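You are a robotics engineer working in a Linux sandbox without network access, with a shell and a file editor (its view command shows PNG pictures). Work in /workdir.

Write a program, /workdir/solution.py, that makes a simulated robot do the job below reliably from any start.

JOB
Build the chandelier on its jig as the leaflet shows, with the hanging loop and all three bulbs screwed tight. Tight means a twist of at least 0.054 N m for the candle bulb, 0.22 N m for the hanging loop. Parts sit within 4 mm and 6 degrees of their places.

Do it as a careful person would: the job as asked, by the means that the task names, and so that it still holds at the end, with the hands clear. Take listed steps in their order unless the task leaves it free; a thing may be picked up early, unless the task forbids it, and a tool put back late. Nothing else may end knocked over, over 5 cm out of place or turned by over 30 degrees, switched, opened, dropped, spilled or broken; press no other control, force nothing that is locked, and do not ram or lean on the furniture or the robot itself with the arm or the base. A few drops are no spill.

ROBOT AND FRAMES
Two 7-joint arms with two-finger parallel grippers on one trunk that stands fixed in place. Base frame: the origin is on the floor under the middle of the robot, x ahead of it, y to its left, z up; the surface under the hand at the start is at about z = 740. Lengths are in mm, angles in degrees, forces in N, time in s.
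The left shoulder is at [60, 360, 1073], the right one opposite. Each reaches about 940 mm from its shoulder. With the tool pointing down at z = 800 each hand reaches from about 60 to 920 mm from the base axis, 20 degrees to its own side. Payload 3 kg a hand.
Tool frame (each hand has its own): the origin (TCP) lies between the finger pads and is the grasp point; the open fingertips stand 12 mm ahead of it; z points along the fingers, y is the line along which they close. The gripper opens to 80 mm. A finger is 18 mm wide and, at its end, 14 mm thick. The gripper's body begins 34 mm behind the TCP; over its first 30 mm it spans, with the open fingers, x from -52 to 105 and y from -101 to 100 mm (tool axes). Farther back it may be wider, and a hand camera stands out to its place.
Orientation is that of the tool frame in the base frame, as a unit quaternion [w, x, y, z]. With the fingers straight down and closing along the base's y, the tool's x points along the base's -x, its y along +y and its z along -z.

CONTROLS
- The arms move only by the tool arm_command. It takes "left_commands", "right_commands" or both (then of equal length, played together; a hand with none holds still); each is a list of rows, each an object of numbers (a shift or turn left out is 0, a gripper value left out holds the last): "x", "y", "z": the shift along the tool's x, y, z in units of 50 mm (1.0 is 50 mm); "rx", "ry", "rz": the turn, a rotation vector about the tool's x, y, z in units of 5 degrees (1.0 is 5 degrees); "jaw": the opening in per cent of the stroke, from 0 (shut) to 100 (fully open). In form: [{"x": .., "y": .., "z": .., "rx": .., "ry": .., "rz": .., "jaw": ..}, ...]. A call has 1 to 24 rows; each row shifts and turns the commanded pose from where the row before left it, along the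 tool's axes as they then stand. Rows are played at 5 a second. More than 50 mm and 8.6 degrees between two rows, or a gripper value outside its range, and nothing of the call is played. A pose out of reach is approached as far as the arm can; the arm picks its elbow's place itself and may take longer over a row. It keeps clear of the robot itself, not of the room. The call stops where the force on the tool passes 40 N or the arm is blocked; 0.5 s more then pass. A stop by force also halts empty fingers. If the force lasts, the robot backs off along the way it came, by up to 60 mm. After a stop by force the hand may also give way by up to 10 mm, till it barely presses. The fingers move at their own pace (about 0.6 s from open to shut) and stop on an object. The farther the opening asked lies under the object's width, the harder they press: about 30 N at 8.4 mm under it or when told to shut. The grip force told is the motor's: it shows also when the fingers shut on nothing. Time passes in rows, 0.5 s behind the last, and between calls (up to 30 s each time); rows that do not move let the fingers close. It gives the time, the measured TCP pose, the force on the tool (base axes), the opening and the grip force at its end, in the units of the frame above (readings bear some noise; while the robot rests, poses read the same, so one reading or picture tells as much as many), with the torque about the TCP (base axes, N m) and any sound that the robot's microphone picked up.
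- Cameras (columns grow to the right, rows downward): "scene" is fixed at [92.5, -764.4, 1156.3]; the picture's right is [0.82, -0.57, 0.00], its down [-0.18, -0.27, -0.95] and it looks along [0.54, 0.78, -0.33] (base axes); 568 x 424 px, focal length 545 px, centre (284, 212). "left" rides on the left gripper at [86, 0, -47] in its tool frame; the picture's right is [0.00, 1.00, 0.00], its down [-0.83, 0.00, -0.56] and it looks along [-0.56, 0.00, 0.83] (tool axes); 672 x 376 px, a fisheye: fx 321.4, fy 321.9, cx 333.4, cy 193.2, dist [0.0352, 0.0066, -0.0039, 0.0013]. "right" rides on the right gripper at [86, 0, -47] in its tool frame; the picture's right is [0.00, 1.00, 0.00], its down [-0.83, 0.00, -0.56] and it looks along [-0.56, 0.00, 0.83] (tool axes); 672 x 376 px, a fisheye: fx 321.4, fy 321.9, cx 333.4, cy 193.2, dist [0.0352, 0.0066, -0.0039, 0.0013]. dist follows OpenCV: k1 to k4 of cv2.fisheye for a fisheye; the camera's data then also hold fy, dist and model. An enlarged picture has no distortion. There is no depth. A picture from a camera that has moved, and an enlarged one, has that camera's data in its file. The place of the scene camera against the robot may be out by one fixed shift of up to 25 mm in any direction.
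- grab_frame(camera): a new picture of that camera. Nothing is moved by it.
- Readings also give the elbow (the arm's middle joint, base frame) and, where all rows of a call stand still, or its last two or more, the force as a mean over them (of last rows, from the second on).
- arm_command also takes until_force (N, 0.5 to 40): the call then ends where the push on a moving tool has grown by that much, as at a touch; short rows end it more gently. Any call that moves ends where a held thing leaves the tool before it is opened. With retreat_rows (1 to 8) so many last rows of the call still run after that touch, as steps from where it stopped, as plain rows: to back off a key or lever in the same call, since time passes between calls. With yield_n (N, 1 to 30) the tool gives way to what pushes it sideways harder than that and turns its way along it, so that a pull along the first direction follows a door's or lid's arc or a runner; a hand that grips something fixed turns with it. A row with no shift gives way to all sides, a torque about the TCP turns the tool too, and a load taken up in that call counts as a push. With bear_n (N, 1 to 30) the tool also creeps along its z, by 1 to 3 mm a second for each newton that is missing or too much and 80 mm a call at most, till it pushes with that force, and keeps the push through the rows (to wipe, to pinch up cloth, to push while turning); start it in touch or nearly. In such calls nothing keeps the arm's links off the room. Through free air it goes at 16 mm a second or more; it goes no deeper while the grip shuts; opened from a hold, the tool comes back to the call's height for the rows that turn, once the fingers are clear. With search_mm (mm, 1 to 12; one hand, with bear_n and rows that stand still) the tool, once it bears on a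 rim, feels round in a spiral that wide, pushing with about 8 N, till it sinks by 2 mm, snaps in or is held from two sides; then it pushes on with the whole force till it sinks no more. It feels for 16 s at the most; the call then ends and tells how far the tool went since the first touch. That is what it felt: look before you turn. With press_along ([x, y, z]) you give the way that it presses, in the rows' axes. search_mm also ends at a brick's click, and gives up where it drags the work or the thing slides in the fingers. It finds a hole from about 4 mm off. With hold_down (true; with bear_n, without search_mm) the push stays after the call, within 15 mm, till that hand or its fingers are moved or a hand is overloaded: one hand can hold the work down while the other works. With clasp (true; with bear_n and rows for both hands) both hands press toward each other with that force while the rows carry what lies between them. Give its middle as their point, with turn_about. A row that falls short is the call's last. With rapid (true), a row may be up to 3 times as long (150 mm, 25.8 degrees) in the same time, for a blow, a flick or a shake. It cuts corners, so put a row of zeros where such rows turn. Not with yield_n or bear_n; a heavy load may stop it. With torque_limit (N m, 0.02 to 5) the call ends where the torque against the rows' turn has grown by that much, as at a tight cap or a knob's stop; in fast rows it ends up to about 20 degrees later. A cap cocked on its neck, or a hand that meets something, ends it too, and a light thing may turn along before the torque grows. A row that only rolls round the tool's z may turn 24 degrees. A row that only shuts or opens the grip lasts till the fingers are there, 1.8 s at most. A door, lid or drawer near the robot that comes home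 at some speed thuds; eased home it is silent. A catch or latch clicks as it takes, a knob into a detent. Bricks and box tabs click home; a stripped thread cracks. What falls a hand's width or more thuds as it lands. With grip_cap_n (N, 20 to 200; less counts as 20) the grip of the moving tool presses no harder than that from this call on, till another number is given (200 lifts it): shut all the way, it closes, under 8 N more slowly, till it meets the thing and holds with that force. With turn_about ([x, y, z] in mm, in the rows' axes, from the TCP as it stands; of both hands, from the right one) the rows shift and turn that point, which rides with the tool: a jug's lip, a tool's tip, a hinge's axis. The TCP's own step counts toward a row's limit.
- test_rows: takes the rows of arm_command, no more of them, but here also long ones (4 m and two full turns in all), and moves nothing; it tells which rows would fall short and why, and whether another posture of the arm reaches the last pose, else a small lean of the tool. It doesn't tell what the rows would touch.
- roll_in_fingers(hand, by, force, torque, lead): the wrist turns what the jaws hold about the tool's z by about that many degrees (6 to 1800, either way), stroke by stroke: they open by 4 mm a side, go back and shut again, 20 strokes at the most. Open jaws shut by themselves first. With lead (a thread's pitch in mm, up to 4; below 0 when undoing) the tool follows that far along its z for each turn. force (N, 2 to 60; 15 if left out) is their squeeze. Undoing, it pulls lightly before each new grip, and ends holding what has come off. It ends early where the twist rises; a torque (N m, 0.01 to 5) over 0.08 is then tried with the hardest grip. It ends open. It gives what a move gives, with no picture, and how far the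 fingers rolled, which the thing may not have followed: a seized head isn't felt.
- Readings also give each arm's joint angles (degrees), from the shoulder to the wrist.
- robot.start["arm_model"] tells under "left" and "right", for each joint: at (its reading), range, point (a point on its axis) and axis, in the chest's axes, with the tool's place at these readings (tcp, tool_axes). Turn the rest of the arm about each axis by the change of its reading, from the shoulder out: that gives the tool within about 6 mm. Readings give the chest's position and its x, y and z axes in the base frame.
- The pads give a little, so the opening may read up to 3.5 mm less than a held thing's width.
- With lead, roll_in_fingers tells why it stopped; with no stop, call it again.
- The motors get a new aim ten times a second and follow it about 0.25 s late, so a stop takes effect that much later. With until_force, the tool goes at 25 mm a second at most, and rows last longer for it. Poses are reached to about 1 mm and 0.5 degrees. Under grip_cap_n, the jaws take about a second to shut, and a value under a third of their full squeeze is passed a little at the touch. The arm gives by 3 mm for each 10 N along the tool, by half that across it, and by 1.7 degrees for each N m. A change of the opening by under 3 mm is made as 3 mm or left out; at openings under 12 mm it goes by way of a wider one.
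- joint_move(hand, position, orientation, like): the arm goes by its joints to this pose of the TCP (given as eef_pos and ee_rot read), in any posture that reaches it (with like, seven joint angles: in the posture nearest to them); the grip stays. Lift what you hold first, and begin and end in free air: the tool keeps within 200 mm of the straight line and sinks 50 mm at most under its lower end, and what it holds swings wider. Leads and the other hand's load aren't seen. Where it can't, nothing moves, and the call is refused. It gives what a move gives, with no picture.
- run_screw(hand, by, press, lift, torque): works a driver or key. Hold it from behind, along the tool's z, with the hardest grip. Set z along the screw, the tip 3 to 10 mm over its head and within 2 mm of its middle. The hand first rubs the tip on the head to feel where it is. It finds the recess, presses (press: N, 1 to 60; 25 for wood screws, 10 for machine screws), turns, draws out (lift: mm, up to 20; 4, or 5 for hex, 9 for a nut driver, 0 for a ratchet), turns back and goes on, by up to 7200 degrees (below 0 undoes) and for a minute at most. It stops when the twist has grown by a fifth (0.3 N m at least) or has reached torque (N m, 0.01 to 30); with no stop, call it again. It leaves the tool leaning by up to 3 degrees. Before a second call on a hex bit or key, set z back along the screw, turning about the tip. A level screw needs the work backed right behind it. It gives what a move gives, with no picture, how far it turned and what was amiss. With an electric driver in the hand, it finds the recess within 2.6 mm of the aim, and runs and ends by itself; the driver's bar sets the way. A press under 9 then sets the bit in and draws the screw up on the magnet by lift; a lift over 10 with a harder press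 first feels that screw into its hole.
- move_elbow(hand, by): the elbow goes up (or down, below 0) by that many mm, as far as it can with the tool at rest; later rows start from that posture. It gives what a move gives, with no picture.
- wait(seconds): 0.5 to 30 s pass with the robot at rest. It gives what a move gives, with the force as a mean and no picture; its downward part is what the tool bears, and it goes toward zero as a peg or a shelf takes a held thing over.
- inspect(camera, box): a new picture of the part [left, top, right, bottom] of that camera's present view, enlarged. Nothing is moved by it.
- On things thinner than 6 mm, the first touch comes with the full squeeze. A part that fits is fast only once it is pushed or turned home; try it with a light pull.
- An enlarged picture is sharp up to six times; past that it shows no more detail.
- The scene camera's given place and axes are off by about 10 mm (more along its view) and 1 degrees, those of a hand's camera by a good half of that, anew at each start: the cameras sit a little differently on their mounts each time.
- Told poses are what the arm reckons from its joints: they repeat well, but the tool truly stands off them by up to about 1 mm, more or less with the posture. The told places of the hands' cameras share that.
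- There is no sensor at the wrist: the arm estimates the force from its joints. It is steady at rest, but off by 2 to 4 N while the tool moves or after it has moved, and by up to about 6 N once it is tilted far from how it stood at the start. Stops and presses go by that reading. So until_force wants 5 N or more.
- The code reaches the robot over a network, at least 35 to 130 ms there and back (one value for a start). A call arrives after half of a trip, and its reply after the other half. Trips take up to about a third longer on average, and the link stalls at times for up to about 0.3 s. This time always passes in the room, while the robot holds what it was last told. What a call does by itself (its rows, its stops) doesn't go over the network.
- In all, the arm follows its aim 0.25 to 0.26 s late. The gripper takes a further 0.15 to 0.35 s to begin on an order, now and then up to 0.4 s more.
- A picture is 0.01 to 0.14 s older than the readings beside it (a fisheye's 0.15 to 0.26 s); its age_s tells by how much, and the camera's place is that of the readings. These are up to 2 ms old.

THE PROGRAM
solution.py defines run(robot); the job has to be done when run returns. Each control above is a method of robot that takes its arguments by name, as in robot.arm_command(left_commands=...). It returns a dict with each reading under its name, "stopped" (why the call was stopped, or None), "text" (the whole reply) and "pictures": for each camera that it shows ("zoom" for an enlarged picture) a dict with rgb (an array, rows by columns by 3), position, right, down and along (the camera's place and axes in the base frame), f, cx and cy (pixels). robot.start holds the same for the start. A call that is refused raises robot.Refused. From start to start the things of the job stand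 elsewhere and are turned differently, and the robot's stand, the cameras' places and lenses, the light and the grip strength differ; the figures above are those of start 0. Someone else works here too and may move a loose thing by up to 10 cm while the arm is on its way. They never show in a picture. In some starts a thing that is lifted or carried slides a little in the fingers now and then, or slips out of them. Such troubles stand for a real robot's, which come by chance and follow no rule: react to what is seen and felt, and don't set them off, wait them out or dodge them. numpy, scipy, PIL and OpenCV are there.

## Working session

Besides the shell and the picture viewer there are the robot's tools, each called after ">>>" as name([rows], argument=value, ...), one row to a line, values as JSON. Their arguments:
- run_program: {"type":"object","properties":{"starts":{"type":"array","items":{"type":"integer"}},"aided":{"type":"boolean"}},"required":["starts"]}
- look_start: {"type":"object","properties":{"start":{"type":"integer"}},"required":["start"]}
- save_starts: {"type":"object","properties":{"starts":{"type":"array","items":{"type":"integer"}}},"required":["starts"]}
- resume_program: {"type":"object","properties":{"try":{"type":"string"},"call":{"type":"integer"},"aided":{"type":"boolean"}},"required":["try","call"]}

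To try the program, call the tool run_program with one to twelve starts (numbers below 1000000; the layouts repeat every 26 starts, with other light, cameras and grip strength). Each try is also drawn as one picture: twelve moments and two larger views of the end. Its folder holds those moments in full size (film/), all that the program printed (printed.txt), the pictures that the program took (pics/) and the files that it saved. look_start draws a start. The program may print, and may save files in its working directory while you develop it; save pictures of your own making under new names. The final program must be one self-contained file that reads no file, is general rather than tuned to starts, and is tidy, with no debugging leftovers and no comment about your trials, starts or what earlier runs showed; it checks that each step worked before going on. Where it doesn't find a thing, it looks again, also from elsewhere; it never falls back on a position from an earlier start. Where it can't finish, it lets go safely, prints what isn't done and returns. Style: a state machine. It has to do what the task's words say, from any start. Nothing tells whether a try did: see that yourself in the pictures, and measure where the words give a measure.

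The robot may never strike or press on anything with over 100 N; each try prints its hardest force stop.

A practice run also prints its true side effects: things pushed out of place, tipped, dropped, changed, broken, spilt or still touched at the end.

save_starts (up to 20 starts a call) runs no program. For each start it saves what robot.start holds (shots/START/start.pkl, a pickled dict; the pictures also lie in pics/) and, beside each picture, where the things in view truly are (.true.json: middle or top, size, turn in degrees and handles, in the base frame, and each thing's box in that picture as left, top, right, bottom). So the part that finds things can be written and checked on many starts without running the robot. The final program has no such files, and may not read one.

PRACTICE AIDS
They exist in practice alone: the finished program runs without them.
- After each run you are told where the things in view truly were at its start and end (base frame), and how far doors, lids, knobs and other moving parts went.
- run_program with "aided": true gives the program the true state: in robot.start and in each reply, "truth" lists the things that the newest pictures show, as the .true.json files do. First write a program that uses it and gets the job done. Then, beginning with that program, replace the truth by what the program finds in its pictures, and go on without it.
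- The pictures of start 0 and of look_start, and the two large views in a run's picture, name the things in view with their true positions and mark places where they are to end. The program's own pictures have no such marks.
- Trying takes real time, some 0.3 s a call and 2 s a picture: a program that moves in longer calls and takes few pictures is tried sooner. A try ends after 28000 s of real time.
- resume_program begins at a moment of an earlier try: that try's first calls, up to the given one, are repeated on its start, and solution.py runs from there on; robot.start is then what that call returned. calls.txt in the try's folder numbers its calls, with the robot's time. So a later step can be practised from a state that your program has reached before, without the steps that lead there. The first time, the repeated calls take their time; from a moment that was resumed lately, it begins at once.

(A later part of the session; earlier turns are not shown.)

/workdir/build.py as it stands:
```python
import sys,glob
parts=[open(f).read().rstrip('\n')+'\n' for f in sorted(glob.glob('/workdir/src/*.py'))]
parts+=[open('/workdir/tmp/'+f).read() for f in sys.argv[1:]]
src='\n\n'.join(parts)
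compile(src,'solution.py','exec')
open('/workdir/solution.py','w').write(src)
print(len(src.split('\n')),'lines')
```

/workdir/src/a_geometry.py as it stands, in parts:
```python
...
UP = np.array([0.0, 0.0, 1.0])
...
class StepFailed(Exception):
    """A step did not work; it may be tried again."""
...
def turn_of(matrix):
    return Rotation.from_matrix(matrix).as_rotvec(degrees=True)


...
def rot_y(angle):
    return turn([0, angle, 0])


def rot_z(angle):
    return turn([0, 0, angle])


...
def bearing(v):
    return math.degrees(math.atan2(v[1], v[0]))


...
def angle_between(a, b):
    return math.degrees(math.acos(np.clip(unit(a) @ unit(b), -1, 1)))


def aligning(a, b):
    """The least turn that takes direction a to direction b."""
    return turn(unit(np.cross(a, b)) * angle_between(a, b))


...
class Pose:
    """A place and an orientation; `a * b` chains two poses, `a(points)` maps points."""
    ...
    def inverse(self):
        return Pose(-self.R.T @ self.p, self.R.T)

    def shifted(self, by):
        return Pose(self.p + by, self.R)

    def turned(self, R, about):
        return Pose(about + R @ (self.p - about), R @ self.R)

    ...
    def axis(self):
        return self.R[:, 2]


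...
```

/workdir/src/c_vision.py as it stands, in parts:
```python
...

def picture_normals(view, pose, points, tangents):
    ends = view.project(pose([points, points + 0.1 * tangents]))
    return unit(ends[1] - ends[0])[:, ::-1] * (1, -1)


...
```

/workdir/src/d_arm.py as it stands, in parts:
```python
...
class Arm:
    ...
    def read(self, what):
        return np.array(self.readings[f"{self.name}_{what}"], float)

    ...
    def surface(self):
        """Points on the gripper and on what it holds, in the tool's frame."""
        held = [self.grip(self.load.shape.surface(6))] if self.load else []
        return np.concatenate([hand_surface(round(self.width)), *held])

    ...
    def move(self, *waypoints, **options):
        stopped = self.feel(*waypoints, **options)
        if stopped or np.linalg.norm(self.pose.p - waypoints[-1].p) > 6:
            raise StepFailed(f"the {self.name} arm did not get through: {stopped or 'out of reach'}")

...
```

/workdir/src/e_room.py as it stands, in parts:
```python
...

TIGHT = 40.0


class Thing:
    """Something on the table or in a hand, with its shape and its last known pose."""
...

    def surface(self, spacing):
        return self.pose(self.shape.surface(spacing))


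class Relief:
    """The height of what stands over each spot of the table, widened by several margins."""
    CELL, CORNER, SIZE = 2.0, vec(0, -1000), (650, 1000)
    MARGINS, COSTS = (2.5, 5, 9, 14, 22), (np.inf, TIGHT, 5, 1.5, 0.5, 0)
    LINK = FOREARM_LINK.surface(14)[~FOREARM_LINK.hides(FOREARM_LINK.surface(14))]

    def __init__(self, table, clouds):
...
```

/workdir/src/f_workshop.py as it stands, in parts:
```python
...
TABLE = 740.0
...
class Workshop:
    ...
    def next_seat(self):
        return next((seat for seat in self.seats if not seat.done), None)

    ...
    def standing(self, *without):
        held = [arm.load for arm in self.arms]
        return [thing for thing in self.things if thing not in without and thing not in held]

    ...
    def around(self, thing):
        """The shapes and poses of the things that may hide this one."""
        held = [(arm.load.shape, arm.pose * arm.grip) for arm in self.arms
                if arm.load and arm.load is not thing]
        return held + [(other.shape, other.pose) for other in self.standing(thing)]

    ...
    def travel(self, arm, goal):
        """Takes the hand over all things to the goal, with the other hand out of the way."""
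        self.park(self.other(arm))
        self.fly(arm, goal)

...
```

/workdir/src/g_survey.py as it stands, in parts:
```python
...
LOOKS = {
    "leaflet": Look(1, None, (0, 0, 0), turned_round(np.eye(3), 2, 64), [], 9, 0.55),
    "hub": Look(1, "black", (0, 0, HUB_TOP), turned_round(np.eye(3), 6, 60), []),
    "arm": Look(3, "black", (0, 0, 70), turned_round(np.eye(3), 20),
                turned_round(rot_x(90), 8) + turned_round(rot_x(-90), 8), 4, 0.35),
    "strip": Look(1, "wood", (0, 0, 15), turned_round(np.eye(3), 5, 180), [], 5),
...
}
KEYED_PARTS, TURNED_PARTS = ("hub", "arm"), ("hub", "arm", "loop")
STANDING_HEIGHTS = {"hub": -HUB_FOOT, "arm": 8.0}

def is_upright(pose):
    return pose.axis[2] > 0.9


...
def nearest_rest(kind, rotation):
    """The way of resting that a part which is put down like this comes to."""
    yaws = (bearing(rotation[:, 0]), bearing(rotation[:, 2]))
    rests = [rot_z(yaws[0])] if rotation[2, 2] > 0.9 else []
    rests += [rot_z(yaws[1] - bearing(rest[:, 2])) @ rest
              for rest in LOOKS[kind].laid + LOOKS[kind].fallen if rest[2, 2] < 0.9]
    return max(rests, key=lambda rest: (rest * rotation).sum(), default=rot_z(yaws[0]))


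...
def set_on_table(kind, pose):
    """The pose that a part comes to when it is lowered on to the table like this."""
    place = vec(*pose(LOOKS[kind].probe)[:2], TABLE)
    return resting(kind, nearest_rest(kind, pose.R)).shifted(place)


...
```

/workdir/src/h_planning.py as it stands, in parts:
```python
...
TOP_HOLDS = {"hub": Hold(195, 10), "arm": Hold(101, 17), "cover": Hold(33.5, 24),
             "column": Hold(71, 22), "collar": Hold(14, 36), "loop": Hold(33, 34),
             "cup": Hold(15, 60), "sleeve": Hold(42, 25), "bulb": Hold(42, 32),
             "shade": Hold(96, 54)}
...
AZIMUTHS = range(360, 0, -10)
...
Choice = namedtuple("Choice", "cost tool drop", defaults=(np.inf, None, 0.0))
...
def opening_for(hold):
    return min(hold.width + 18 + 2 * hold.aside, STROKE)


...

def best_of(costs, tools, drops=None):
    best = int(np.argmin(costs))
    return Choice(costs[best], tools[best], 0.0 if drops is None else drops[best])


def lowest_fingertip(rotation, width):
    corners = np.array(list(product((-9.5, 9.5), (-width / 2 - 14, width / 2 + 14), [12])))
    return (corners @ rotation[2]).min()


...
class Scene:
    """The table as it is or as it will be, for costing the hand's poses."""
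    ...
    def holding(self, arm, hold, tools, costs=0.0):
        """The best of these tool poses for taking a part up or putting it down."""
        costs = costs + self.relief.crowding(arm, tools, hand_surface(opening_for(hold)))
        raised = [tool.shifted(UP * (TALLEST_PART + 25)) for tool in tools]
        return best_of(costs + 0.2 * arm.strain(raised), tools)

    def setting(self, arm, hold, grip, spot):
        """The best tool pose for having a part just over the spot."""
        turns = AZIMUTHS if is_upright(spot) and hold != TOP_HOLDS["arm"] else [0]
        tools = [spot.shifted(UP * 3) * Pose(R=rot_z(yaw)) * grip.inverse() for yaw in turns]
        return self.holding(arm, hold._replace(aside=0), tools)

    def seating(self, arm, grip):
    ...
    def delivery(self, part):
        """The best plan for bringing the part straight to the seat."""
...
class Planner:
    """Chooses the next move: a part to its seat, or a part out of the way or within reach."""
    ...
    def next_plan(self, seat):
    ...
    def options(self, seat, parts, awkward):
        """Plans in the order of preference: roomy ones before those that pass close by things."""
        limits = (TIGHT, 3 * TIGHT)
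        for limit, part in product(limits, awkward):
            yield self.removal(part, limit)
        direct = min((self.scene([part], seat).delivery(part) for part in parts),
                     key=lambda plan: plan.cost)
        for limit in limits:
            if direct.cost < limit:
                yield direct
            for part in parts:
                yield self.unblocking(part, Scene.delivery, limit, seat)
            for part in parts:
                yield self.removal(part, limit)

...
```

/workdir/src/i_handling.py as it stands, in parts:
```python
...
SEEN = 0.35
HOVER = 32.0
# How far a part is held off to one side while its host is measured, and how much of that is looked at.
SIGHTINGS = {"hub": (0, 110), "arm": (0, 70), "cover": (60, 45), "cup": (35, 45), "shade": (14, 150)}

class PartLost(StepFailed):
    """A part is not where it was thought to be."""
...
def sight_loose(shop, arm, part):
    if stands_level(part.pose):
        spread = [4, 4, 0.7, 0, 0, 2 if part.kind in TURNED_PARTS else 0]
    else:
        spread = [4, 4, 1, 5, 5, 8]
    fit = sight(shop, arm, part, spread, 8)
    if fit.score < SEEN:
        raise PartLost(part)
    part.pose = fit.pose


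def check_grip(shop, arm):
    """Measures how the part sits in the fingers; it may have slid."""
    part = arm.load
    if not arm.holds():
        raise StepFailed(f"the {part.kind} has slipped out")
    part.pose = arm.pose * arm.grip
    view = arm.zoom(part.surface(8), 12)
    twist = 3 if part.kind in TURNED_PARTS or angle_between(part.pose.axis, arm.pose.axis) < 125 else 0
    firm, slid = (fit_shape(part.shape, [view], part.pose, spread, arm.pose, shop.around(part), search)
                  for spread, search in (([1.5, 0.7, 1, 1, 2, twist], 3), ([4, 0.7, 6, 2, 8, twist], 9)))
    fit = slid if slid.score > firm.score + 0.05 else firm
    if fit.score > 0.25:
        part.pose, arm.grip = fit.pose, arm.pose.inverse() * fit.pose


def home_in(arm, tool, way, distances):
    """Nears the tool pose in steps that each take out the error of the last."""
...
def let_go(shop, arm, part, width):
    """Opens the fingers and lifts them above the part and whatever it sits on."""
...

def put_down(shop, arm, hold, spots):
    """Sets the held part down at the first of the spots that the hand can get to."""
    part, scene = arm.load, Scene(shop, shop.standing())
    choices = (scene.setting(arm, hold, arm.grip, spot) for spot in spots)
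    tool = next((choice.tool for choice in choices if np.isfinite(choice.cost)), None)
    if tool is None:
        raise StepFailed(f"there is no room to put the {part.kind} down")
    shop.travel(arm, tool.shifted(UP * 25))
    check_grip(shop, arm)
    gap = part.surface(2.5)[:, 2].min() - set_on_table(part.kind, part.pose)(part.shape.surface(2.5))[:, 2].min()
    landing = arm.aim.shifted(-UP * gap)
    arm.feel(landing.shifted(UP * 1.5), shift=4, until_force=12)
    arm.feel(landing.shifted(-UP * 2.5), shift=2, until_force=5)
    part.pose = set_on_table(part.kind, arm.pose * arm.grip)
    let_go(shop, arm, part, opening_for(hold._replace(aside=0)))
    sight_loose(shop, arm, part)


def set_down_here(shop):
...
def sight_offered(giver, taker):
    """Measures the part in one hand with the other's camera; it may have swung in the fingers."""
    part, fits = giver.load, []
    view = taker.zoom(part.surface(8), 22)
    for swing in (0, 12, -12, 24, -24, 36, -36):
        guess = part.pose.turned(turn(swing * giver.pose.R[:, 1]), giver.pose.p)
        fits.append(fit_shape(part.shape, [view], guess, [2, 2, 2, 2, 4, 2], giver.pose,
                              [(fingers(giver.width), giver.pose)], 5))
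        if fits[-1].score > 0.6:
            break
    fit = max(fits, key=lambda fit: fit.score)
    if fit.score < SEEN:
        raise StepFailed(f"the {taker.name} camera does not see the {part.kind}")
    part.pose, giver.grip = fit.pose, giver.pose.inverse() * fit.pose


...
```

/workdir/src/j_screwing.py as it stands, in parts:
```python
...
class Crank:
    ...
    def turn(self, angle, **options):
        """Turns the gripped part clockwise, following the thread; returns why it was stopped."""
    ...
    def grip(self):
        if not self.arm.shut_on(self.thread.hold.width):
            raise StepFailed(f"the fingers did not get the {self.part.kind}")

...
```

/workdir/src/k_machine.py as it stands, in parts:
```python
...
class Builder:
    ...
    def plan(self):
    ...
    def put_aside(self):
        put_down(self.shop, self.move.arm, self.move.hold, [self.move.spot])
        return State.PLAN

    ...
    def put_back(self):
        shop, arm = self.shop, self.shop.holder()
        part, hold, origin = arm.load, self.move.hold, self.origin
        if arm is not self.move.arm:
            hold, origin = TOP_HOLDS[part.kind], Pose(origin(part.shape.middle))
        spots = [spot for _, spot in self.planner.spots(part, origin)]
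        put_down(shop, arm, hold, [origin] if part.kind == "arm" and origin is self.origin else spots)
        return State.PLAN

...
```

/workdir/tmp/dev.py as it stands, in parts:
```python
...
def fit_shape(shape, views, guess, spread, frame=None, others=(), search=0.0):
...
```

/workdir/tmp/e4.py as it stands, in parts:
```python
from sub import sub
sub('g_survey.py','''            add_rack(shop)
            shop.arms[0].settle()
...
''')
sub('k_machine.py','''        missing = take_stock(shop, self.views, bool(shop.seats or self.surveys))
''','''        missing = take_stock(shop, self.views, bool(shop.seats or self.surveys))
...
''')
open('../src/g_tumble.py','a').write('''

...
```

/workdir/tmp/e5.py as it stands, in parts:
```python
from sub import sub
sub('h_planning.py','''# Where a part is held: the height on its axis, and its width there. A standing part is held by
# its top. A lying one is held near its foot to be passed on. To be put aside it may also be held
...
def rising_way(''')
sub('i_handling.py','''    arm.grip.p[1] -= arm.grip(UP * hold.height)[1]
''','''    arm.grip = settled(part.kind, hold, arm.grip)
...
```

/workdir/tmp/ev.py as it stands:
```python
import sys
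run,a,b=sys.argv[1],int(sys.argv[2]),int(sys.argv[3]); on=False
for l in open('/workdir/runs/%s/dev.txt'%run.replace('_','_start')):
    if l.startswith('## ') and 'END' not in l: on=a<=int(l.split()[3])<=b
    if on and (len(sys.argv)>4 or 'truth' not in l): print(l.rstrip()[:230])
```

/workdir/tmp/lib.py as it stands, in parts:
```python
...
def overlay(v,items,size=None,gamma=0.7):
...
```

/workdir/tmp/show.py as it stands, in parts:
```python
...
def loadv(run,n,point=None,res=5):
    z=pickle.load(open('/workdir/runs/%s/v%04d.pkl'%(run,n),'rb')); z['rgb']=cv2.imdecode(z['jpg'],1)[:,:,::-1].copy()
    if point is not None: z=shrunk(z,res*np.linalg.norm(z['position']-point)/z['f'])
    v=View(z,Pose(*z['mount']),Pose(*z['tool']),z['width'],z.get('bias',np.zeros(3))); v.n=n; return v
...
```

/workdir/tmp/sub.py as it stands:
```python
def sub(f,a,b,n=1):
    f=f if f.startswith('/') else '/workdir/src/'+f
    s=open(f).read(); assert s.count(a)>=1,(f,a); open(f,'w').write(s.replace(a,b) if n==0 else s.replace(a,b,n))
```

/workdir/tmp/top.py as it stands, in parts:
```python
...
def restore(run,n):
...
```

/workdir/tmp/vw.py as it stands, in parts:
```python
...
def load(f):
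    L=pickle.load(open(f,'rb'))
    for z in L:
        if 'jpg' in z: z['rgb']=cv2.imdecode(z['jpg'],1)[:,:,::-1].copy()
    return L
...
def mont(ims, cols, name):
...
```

```bash
cd /workdir/tmp; python3 - <<'E'
from sub import sub
sub('h_planning.py','''    def setting(self, arm, hold, grip, spot):
        """The best tool pose for having a part just over the spot."""
        turns = AZIMUTHS if is_upright(spot) and hold != TOP_HOLDS["arm"] else [0]
        tools = [spot.shifted(UP * 3) * Pose(R=rot_z(yaw)) * grip.inverse() for yaw in turns]
        return self.holding(arm, hold._replace(aside=0), tools)
''','''    def setting(self, arm, hold, grip, spot, slack=0):
        """The best tool pose for having a part just over the spot, turned by `slack` at most."""
        hold, yaws = hold._replace(aside=0), np.arange(-slack, slack + 1, 10)
        costs = abs(yaws) / 20
        if is_upright(spot):
            yaws, costs = [0] if hold == TOP_HOLDS["arm"] else AZIMUTHS, 0.0
        tool, centre = spot * grip.inverse(), spot(UP * hold.height)
        sunk = TABLE - tool.p[2] - lowest_fingertip(tool.R, opening_for(hold))
        tool = tool.shifted(UP * np.clip(sunk + 3, 3, 12))
        tools = [tool.turned(rot_z(yaw), centre) for yaw in yaws]
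        return self.holding(arm, hold, tools, costs + max(sunk, 0))
''')
sub('i_handling.py','''def put_down(shop, arm, hold, spots):
    """Sets the held part down at the first of the spots that the hand can get to."""
    part, scene = arm.load, Scene(shop, shop.standing())
    choices = (scene.setting(arm, hold, arm.grip, spot) for spot in spots)
    tool = next((choice.tool for choice in choices if np.isfinite(choice.cost)), None)
    if tool is None:
        raise StepFailed(f"there is no room to put the {part.kind} down")
    shop.travel(arm, tool.shifted(UP * 25))
    check_grip(shop, arm)
    gap = part.surface(2.5)[:, 2].min() - set_on_table(part.kind, part.pose)(part.shape.surface(2.5))[:, 2].min()
    landing = arm.aim.shifted(-UP * gap)
''','''def put_down(shop, arm, hold, spots, slack):
    """Sets the held part down at the first of the spots where the hand has room."""
    part, scene, best = arm.load, Scene(shop, shop.standing()), Choice()
    for spot in spots:
        best = min(best, scene.setting(arm, hold, arm.grip, spot, slack), key=cost_of)
        if best.cost < TIGHT:
            break
    if best.tool is None:
        raise StepFailed(f"there is no room to put the {part.kind} down")
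    arm.trying = best.tool
    shop.travel(arm, best.tool.shifted(UP * 25))
    check_grip(shop, arm)
    rest = Thing(part.kind, set_on_table(part.kind, part.pose))
    landing = arm.aim.shifted(UP * (rest.surface(2.5)[:, 2].min() - part.surface(2.5)[:, 2].min()))
''')
sub('i_handling.py','''    let_go(shop, arm, part, opening_for(hold._replace(aside=0)))
    sight_loose(shop, arm, part)
''','''    let_go(shop, arm, part, opening_for(hold._replace(aside=0)))
    arm.trying = None
    sight_loose(shop, arm, part)
''')
sub('h_planning.py','''def best_of(costs, tools, drops=None):''','''def cost_of(option):
    return option.cost


def best_of(costs, tools, drops=None):''')
sub('h_planning.py','''        direct = min((self.scene([part], seat).delivery(part) for part in parts),
                     key=lambda plan: plan.cost)''','''        direct = min((self.scene([part], seat).delivery(part) for part in parts), key=cost_of)''')
sub('k_machine.py','put_down(self.shop, self.move.arm, self.move.hold, [self.move.spot])','put_down(self.shop, self.move.arm, self.move.hold, [self.move.spot], 30)')
sub('k_machine.py','''        put_down(shop, arm, hold, [origin] if part.kind == "arm" and origin is self.origin else spots)''','''        if part.kind == "arm" and origin is self.origin and is_upright(origin):
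            spots = [origin]
        put_down(shop, arm, hold, spots, 180)''')
sub('g_survey.py','''    yaws = (bearing(rotation[:, 0]), bearing(rotation[:, 2]))
    rests = [rot_z(yaws[0])] if rotation[2, 2] > 0.9 else []
    rests += [rot_z(yaws[1] - bearing(rest[:, 2])) @ rest
              for rest in LOOKS[kind].laid + LOOKS[kind].fallen if rest[2, 2] < 0.9]
    return max(rests, key=lambda rest: (rest * rotation).sum(), default=rot_z(yaws[0]))
''','''    axis = rotation[:, 2]
    rests = [rot_z(bearing(axis) - bearing(rest[:, 2])) @ rest
             for rest in LOOKS[kind].laid + LOOKS[kind].fallen if rest[2, 2] < 0.9]
    if axis[2] > 0.9 or not rests:
        return rot_z(bearing(rotation[:, 0]))
    if kind not in TURNED_PARTS:
        return aligning(axis, rests[0][:, 2]) @ rotation
    return max(rests, key=lambda rest: (rest * rotation).sum())
''')
sub('i_handling.py','''    view = arm.zoom(part.surface(8), 12)
    twist = 3 if part.kind in TURNED_PARTS or angle_between(part.pose.axis, arm.pose.axis) < 125 else 0
    firm, slid = (fit_shape(part.shape, [view], part.pose, spread, arm.pose, shop.around(part), search)
                  for spread, search in (([1.5, 0.7, 1, 1, 2, twist], 3), ([4, 0.7, 6, 2, 8, twist], 9)))
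    fit = slid if slid.score > firm.score + 0.05 else firm
    if fit.score > 0.25:
''','''    view, tool, others = arm.zoom(part.surface(8), 12), arm.pose, shop.around(part)
    crosswise = angle_between(part.pose.axis, tool.axis) < 125
    twist = 3 if crosswise or part.kind in TURNED_PARTS else 0
    fit = fit_shape(part.shape, [view], part.pose, [1.5, 0.7, 1, 1, 2, twist], tool, others, 3)
    for swing, skew in product(SWINGS, SWINGS if crosswise else [0]):
        guess = part.pose.turned(turn(tool.R @ (0, swing, skew)), tool.p)
        slid = fit_shape(part.shape, [view], guess, [4, 0.7, 6, 2, 8, 2 * twist], tool, others, 9)
        if slid.score > fit.score + (0.15 if swing or skew else 0.05):
            fit = slid
        if fit.score > 0.45:
            break
    if fit.score > 0.25:
''')
sub('i_handling.py','''HOVER = 32.0
''','''HOVER = 32.0
SWINGS = (0, 15, -15, 30, -30)
''')
E
cat > q25.py <<'E'
from top import *
from show import loadv
s=restore('040_62',225); P=Planner(s); p=P.next_plan(s.next_seat())
F=pickle.load(open('/workdir/runs/040_start62/fits.pkl','rb'))
f=[x for x in F if x[1]==[239]][0]; v=loadv('040_start62',239)
class A:
    pose=v.tool; load=p.part; grip=v.tool.inverse()*Pose(*f[2])
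    holds=lambda:True
    zoom=lambda *a:v
class S: around=lambda t:[]
t=time.time(); check_grip(S,A); print(time.time()-t, p.part.pose.p, turn_of(p.part.pose.R@f[2][1].T))
mont([overlay(v,[(p.part.shape,p.part.pose)],500)],1,'a.png')
sc=Scene(s,s.standing(p.part))
print(sc.setting(p.arm,p.hold,A.grip,p.spot,30))
E
python3 q25.py; grep -h "fit" ../runs/040_start6[01345]/dev.txt | awk '{k=$2; s=$NF; n[k]++; if (s<0.45) l[k]++} END{for(k in n) print k,n[k],l[k]}'
```

```text
1.124035120010376 [945.21 170.21 791.2 ] [ 14.93   5.02 -19.39]
Choice(cost=np.float64(inf), tool=<lib.Pose object at 0x7f75708d7470>, drop=0.0)
column 50 3
strip 15 
loop 102 14
bulb 311 40
arm 188 23
leaflet 15 4
hub 175 
cup 201 46
jig 226 13
cover 90 49
shade 209 72
sleeve 155 10
collar 50 10
```

View /workdir/tmp/a.png

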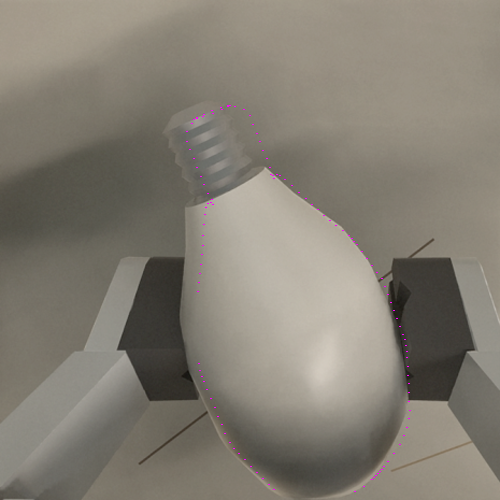

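```bash
cd /workdir/tmp; python3 - <<'E'
from sub import sub
sub('e_room.py','''    def surface(self, spacing):
        return self.pose(self.shape.surface(spacing))


class Relief''','''    def surface(self, spacing):
        return self.pose(self.shape.surface(spacing))

    def seen_at(self, pose):
        """Takes on a measured pose; how a round part is turned about its axis cannot be seen."""
        unspun = Pose(pose.p, aligning(self.pose.axis, pose.axis) @ self.pose.R)
        self.pose = pose if self.kind in TURNED_PARTS else unspun


class Relief''')
sub('g_survey.py','''KEYED_PARTS, TURNED_PARTS = ("hub", "arm"), ("hub", "arm", "loop")
''','')
sub('e_room.py','''TIGHT = 40.0
''','''TIGHT = 40.0
KEYED_PARTS, TURNED_PARTS = ("hub", "arm"), ("hub", "arm", "loop")
''')
sub('i_handling.py','''        raise PartLost(part)
    part.pose = fit.pose


def check_grip''','''        raise PartLost(part)
    part.seen_at(fit.pose)


def check_grip''')
sub('i_handling.py','''        slid = fit_shape(part.shape, [view], guess, [4, 0.7, 6, 2, 8, 2 * twist], tool, others, 9)
''','''        spread = [4, 3 if skew else 0.7, 6, 2, 8, 2 * twist]
        slid = fit_shape(part.shape, [view], guess, spread, tool, others, 9)
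''')
sub('i_handling.py','''        part.pose, arm.grip = fit.pose, arm.pose.inverse() * fit.pose


def home_in''','''        part.seen_at(fit.pose)
        arm.grip = tool.inverse() * part.pose


def home_in''')
sub('i_handling.py','''    part.pose, giver.grip = fit.pose, giver.pose.inverse() * fit.pose
''','''    part.seen_at(fit.pose)
    giver.grip = giver.pose.inverse() * part.pose
''')
E
python3 q25.py
```

```text
1.2375543117523193 [945.18 172.74 800.23] [  3.12  -7.66 -16.69]
Choice(cost=np.float64(6.386753596446743), tool=<lib.Pose object at 0x7f4fe39ef170>, drop=0.0)
```

View /workdir/tmp/a.png

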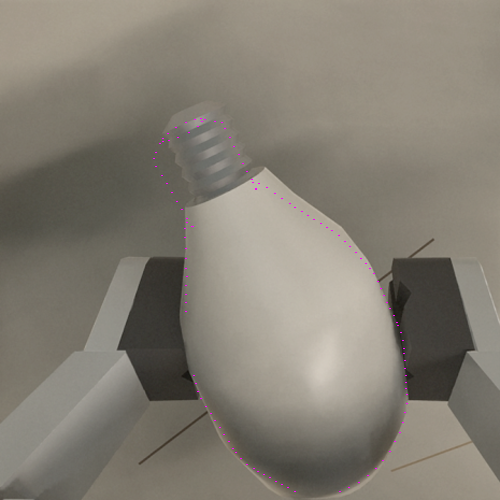

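```bash
cd /workdir/tmp; cat >> q25.py <<'E'
part=p.part; part.pose=Pose(*f[2]); tool=v.tool
for swing,skew in product(SWINGS[:3],SWINGS):
    guess = part.pose.turned(turn(tool.R @ (0, swing, skew)), tool.p)
    a=fit_shape(part.shape,[v],guess,[4,3,6,2,8,6],tool,[],9); b=fit_shape(part.shape,[v],a.pose,[4,3,6,2,8,6],tool,[],0)
    print(swing,skew,'%.2f %.2f'%(a.score,b.score),b.pose.p,b.pose.axis)
E
python3 q25.py
```

```text
1.3109512329101562 [945.18 172.74 800.23] [  3.12  -7.66 -16.69]
Choice(cost=np.float64(6.386753596446743), tool=<lib.Pose object at 0x7f5f8feb34d0>, drop=0.0)
0 0 0.26 0.27 [948.01 186.56 789.58] [-0.95 -0.3  -0.06]
0 15 0.39 0.40 [945.22 172.22 800.81] [-0.98  0.04 -0.21]
0 -15 0.17 0.17 [941.83 193.12 789.99] [-0.87 -0.48  0.01]
0 30 0.34 0.36 [943.79 166.72 796.21] [-0.98  0.17 -0.13]
0 -30 0.14 0.17 [934.46 201.8  785.26] [-0.74 -0.65  0.15]
15 0 0.19 0.19 [943.12 184.88 801.23] [-0.92 -0.29 -0.27]
15 15 0.27 0.29 [942.29 176.48 801.58] [-0.96 -0.04 -0.27]
15 -15 0.19 0.20 [941.35 193.22 793.75] [-0.85 -0.5  -0.13]
15 30 0.33 0.33 [942.87 166.31 805.68] [-0.91  0.18 -0.38]
15 -30 0.17 0.19 [932.44 204.2  791.  ] [-0.73 -0.68 -0.01]
-15 0 0.27 0.26 [948.   185.35 782.99] [-0.95 -0.27  0.14]
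-15 15 0.48 0.51 [947.35 175.8  783.16] [-0.98 -0.04  0.2 ]
-15 -15 0.19 0.19 [940.91 189.29 783.08] [-0.87 -0.46  0.19]
-15 30 0.38 0.40 [944.98 167.42 791.31] [-0.99  0.16 -0.  ]
-15 -30 0.14 0.15 [937.07 200.98 775.11] [-0.71 -0.64  0.29]
```

```bash
cd /workdir/tmp; python3 - <<'E'
from sub import sub
sub('i_handling.py','''    fit = fit_shape(part.shape, [view], part.pose, [1.5, 0.7, 1, 1, 2, twist], tool, others, 3)
    for swing''','''    fit = fit_shape(part.shape, [view], part.pose, [1.5, 0.7, 1, 1, 2, twist], tool, others, 3)
    for swing''')
sub('i_handling.py','''        if slid.score > fit.score + (0.15 if swing or skew else 0.05):
            fit = slid
        if fit.score > 0.45:
''','''        slid = slid._replace(score=slid.score - (0.15 if swing or skew else 0.05))
        fit = max(fit, slid, key=score_of)
        if fit.score > 0.4:
''')
sub('i_handling.py','''    if fit.score > 0.25:
        part.seen_at''','''    if fit.score > 0.22:
        part.seen_at''')
sub('c_vision.py','''def picture_normals(''','''def score_of(fit):
    return fit.score


def picture_normals(''')
import re
for f in ('i_handling.py','g_survey.py','g_tumble.py'):
    sub(f,'key=lambda fit: fit.score','key=score_of',0)
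E
python3 q25.py | head -2; python3 ev.py 040_63 375 392 | tail -22; python3 ev.py 040_65 860 876 | tail -12
```

```text
1.1538927555084229 [947.26 176.11 783.04] [ -3.31  14.62 -12.22]
Choice(cost=np.float64(inf), tool=<lib.Pose object at 0x7fd685bd66f0>, drop=0.0)
   fit cover [415, 401, 409, 395] at [ 510.9 -100.8  880.9] d [ 0.2 -0.   0.9] r [0.2 0.3 0. ] score 0.09
   fit cover [415, 401, 409, 395] at [ 510.8 -100.7  884.8] d [0.1 0.1 0.8] r [0.1 0.5 0. ] score 0.13
   fit cover [415, 401, 409, 395] at [ 511.  -101.3  887.2] d [ 0.3 -0.5 -0.8] r [ 0.2 -0.3 -0. ] score 0.14
   fit cover [415, 401, 409, 395] at [ 510.9 -100.9  892.9] d [ 0.2 -0.1  0.9] r [0.1 0.3 0. ] score 0.11
   fit cover [415, 401, 409, 395] at [ 510.8 -100.7  894.9] d [ 0.1  0.1 -1.1] r [-0.4  0.3  0. ] score 0.11
   fit cover [415, 401, 409, 395] at [ 510.7 -101.1  898.7] d [ 0.  -0.4 -1.3] r [ 0.5 -0.1  0. ] score 0.10
   fit cover [415, 401, 409, 395] at [ 510.8 -100.8  904.1] d [0.1 0.  0.1] r [-0.3  0.1 -0. ] score 0.08
   fit cover [415, 401, 409, 395] at [ 510.8 -100.7  907.9] d [ 0.2  0.1 -0.1] r [-0.   0.6  0. ] score 0.12
   fit cover [415, 401, 409, 395] at [ 510.6 -100.7  910. ] d [-0.1  0.1 -2. ] r [-0.1  0.4  0. ] score 0.11
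   fit cover [415, 401, 409, 395] at [ 510.9 -100.7  915.3] d [ 0.2  0.1 -0.7] r [-0.4  0.3 -0. ] score 0.10
   fit cover [415, 401, 409, 395] at [ 510.8 -100.9  918.7] d [ 0.1 -0.1 -1.3] r [0.4 0.3 0. ] score 0.09
   fit cover [415, 401, 409, 395] at [ 510.8 -100.8  922.8] d [ 0.1 -0.  -1.2] r [-0.1  0.6  0. ] score 0.12
   fit cover [415, 401, 409, 395] at [ 510.8 -100.8  927.5] d [ 0.1 -0.  -0.5] r [0.2 0.4 0. ] score 0.11
   fit cover [415, 401, 409, 395] at [ 510.9 -100.7  933.3] d [0.2 0.1 1.3] r [-0.1  0.2  0. ] score 0.12
   fit cover [415, 401, 409, 395] at [ 510.6 -100.7  936.9] d [-0.1  0.1  0.9] r [0.3 0.4 0. ] score 0.16
   fit cover [415, 401, 409, 395] at [ 510.3 -100.7  938.3] d [-0.3  0.1 -1.7] r [-0.4 -0.4 -0. ] score 0.16
   fit cover [415, 401, 409, 395] at [ 510.8 -100.8  944.7] d [ 0.1 -0.   0.7] r [ 0.2 -0.1  0. ] score 0.07
   fit cover [415, 401, 409, 395] at [ 510.6 -100.7  948.2] d [-0.1  0.1  0.2] r [-0.  -0.1 -0. ] score 0.09
   fit cover [415, 401, 409, 395] at [ 510.7 -100.9  952. ] d [ 0.  -0.1 -0. ] r [ 0.1 -0.2 -0. ] score 0.17
   fit cover [409, 415, 395, 401] at [ 342.  -184.7  739.4] d [ 0.4 -0.4 -0.6] r [-0. -0.  0.] score 0.79
   fit cover [401, 415, 395, 409] at [503.5  29.1 740. ] d [-0.1  0.3  0. ] r [0. 0. 0.] score 0.20
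   fit cover [415, 409, 401, 395] at [ 518.4 -199.6  740. ] d [-0.1 -0.4  0. ] r [0. 0. 0.] score 0.15
   fit bulb [869] at [374.8 242.1 787.9] d [-1.6 -0.3  0.2] r [-0.2 -0.6 -1. ] score 0.67
   fit bulb [869] at [374.8 242.  787.4] d [-1.6 -0.3 -0.3] r [ 0.3 -1.  -0.9] score 0.66
   fit bulb [874] at [380.  241.3 759.8] d [ 5.1 -0.8 -0.3] r [ 0.2 -0.1 -1. ] score 0.34
## recover call 874 t 1386.4 bulb TROUBLE: the bulb is not where it should be
## search call 875 t 1387.8 bulb
   fit bulb [895, 881, 905] at [451.1 109.1 859.3] d [-0.3  0.1 -2.2] r [-0.2 -0.6  0. ] score 0.18
   fit bulb [895, 881, 905] at [451.4 108.8 867.6] d [ 0.1 -0.2  2.1] r [ 0.1 -0.1  0. ] score 0.20
   fit bulb [895, 881, 905] at [450.8 108.6 869.7] d [-0.6 -0.4  0.2] r [ 0.9 -1.   0. ] score 0.26
   fit bulb [895, 881, 905] at [450.8 108.7 871.8] d [-0.5 -0.3 -1.7] r [ 0.6 -1.2  0. ] score 0.20
   fit bulb [905, 895, 887, 881] at [378.  242.6 759.8] d [-3.5  0.9 -0.2] r [-1.5  0.2 -7.1] score 0.72
   fit bulb [895, 881, 887, 905] at [398.  297.8 760.2] d [-0.3  0.5  0.2] r [ 0.1 -0.1  0.7] score 0.18
   fit bulb [881, 905, 895] at [282.3 414.  760.5] d [2.1 1.3 0.4] r [-0.6 -0.1  2.5] score 0.18
```

```bash
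cd /workdir/tmp; python3 - <<'E'
from sub import sub
sub('i_handling.py','''    """Sets the held part down at the first of the spots where the hand has room."""
    part, scene, best = arm.load, Scene(shop, shop.standing()), Choice()
    for spot in spots:
        best = min(best, scene.setting(arm, hold, arm.grip, spot, slack), key=cost_of)
        if best.cost < TIGHT:
''','''    """Sets the held part down at the first of the spots where the hand has room.

    A lying part may touch down with one end first.
    """
    part, scene, best = arm.load, Scene(shop, shop.standing()), Choice()
    for spot, swing in product(spots, SWINGS[:1] if is_upright(spots[0]) else SWINGS[:3]):
        grip = Pose(R=rot_y(swing)) * arm.grip
        best = min(best, scene.setting(arm, hold, grip, spot, slack), key=cost_of)
        if best.cost < TIGHT:
''')
E
cat > q25b.py <<'E'
exec(open('q25.py').read().split("part=p.part;")[0])
for sw in SWINGS[:3]: print(sw,sc.setting(p.arm,p.hold,Pose(R=rot_y(sw))*A.grip,p.spot,30).cost)
E
python3 q25b.py; cd ..; python3 build.py dev.py full.py
```

```text
1.3009238243103027 [947.26 176.11 783.04] [ -3.31  14.62 -12.22]
Choice(cost=np.float64(inf), tool=<lib.Pose object at 0x7fb2becde6f0>, drop=0.0)
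0 inf
15 10.835067483345503
-15 inf
2725 lines
```

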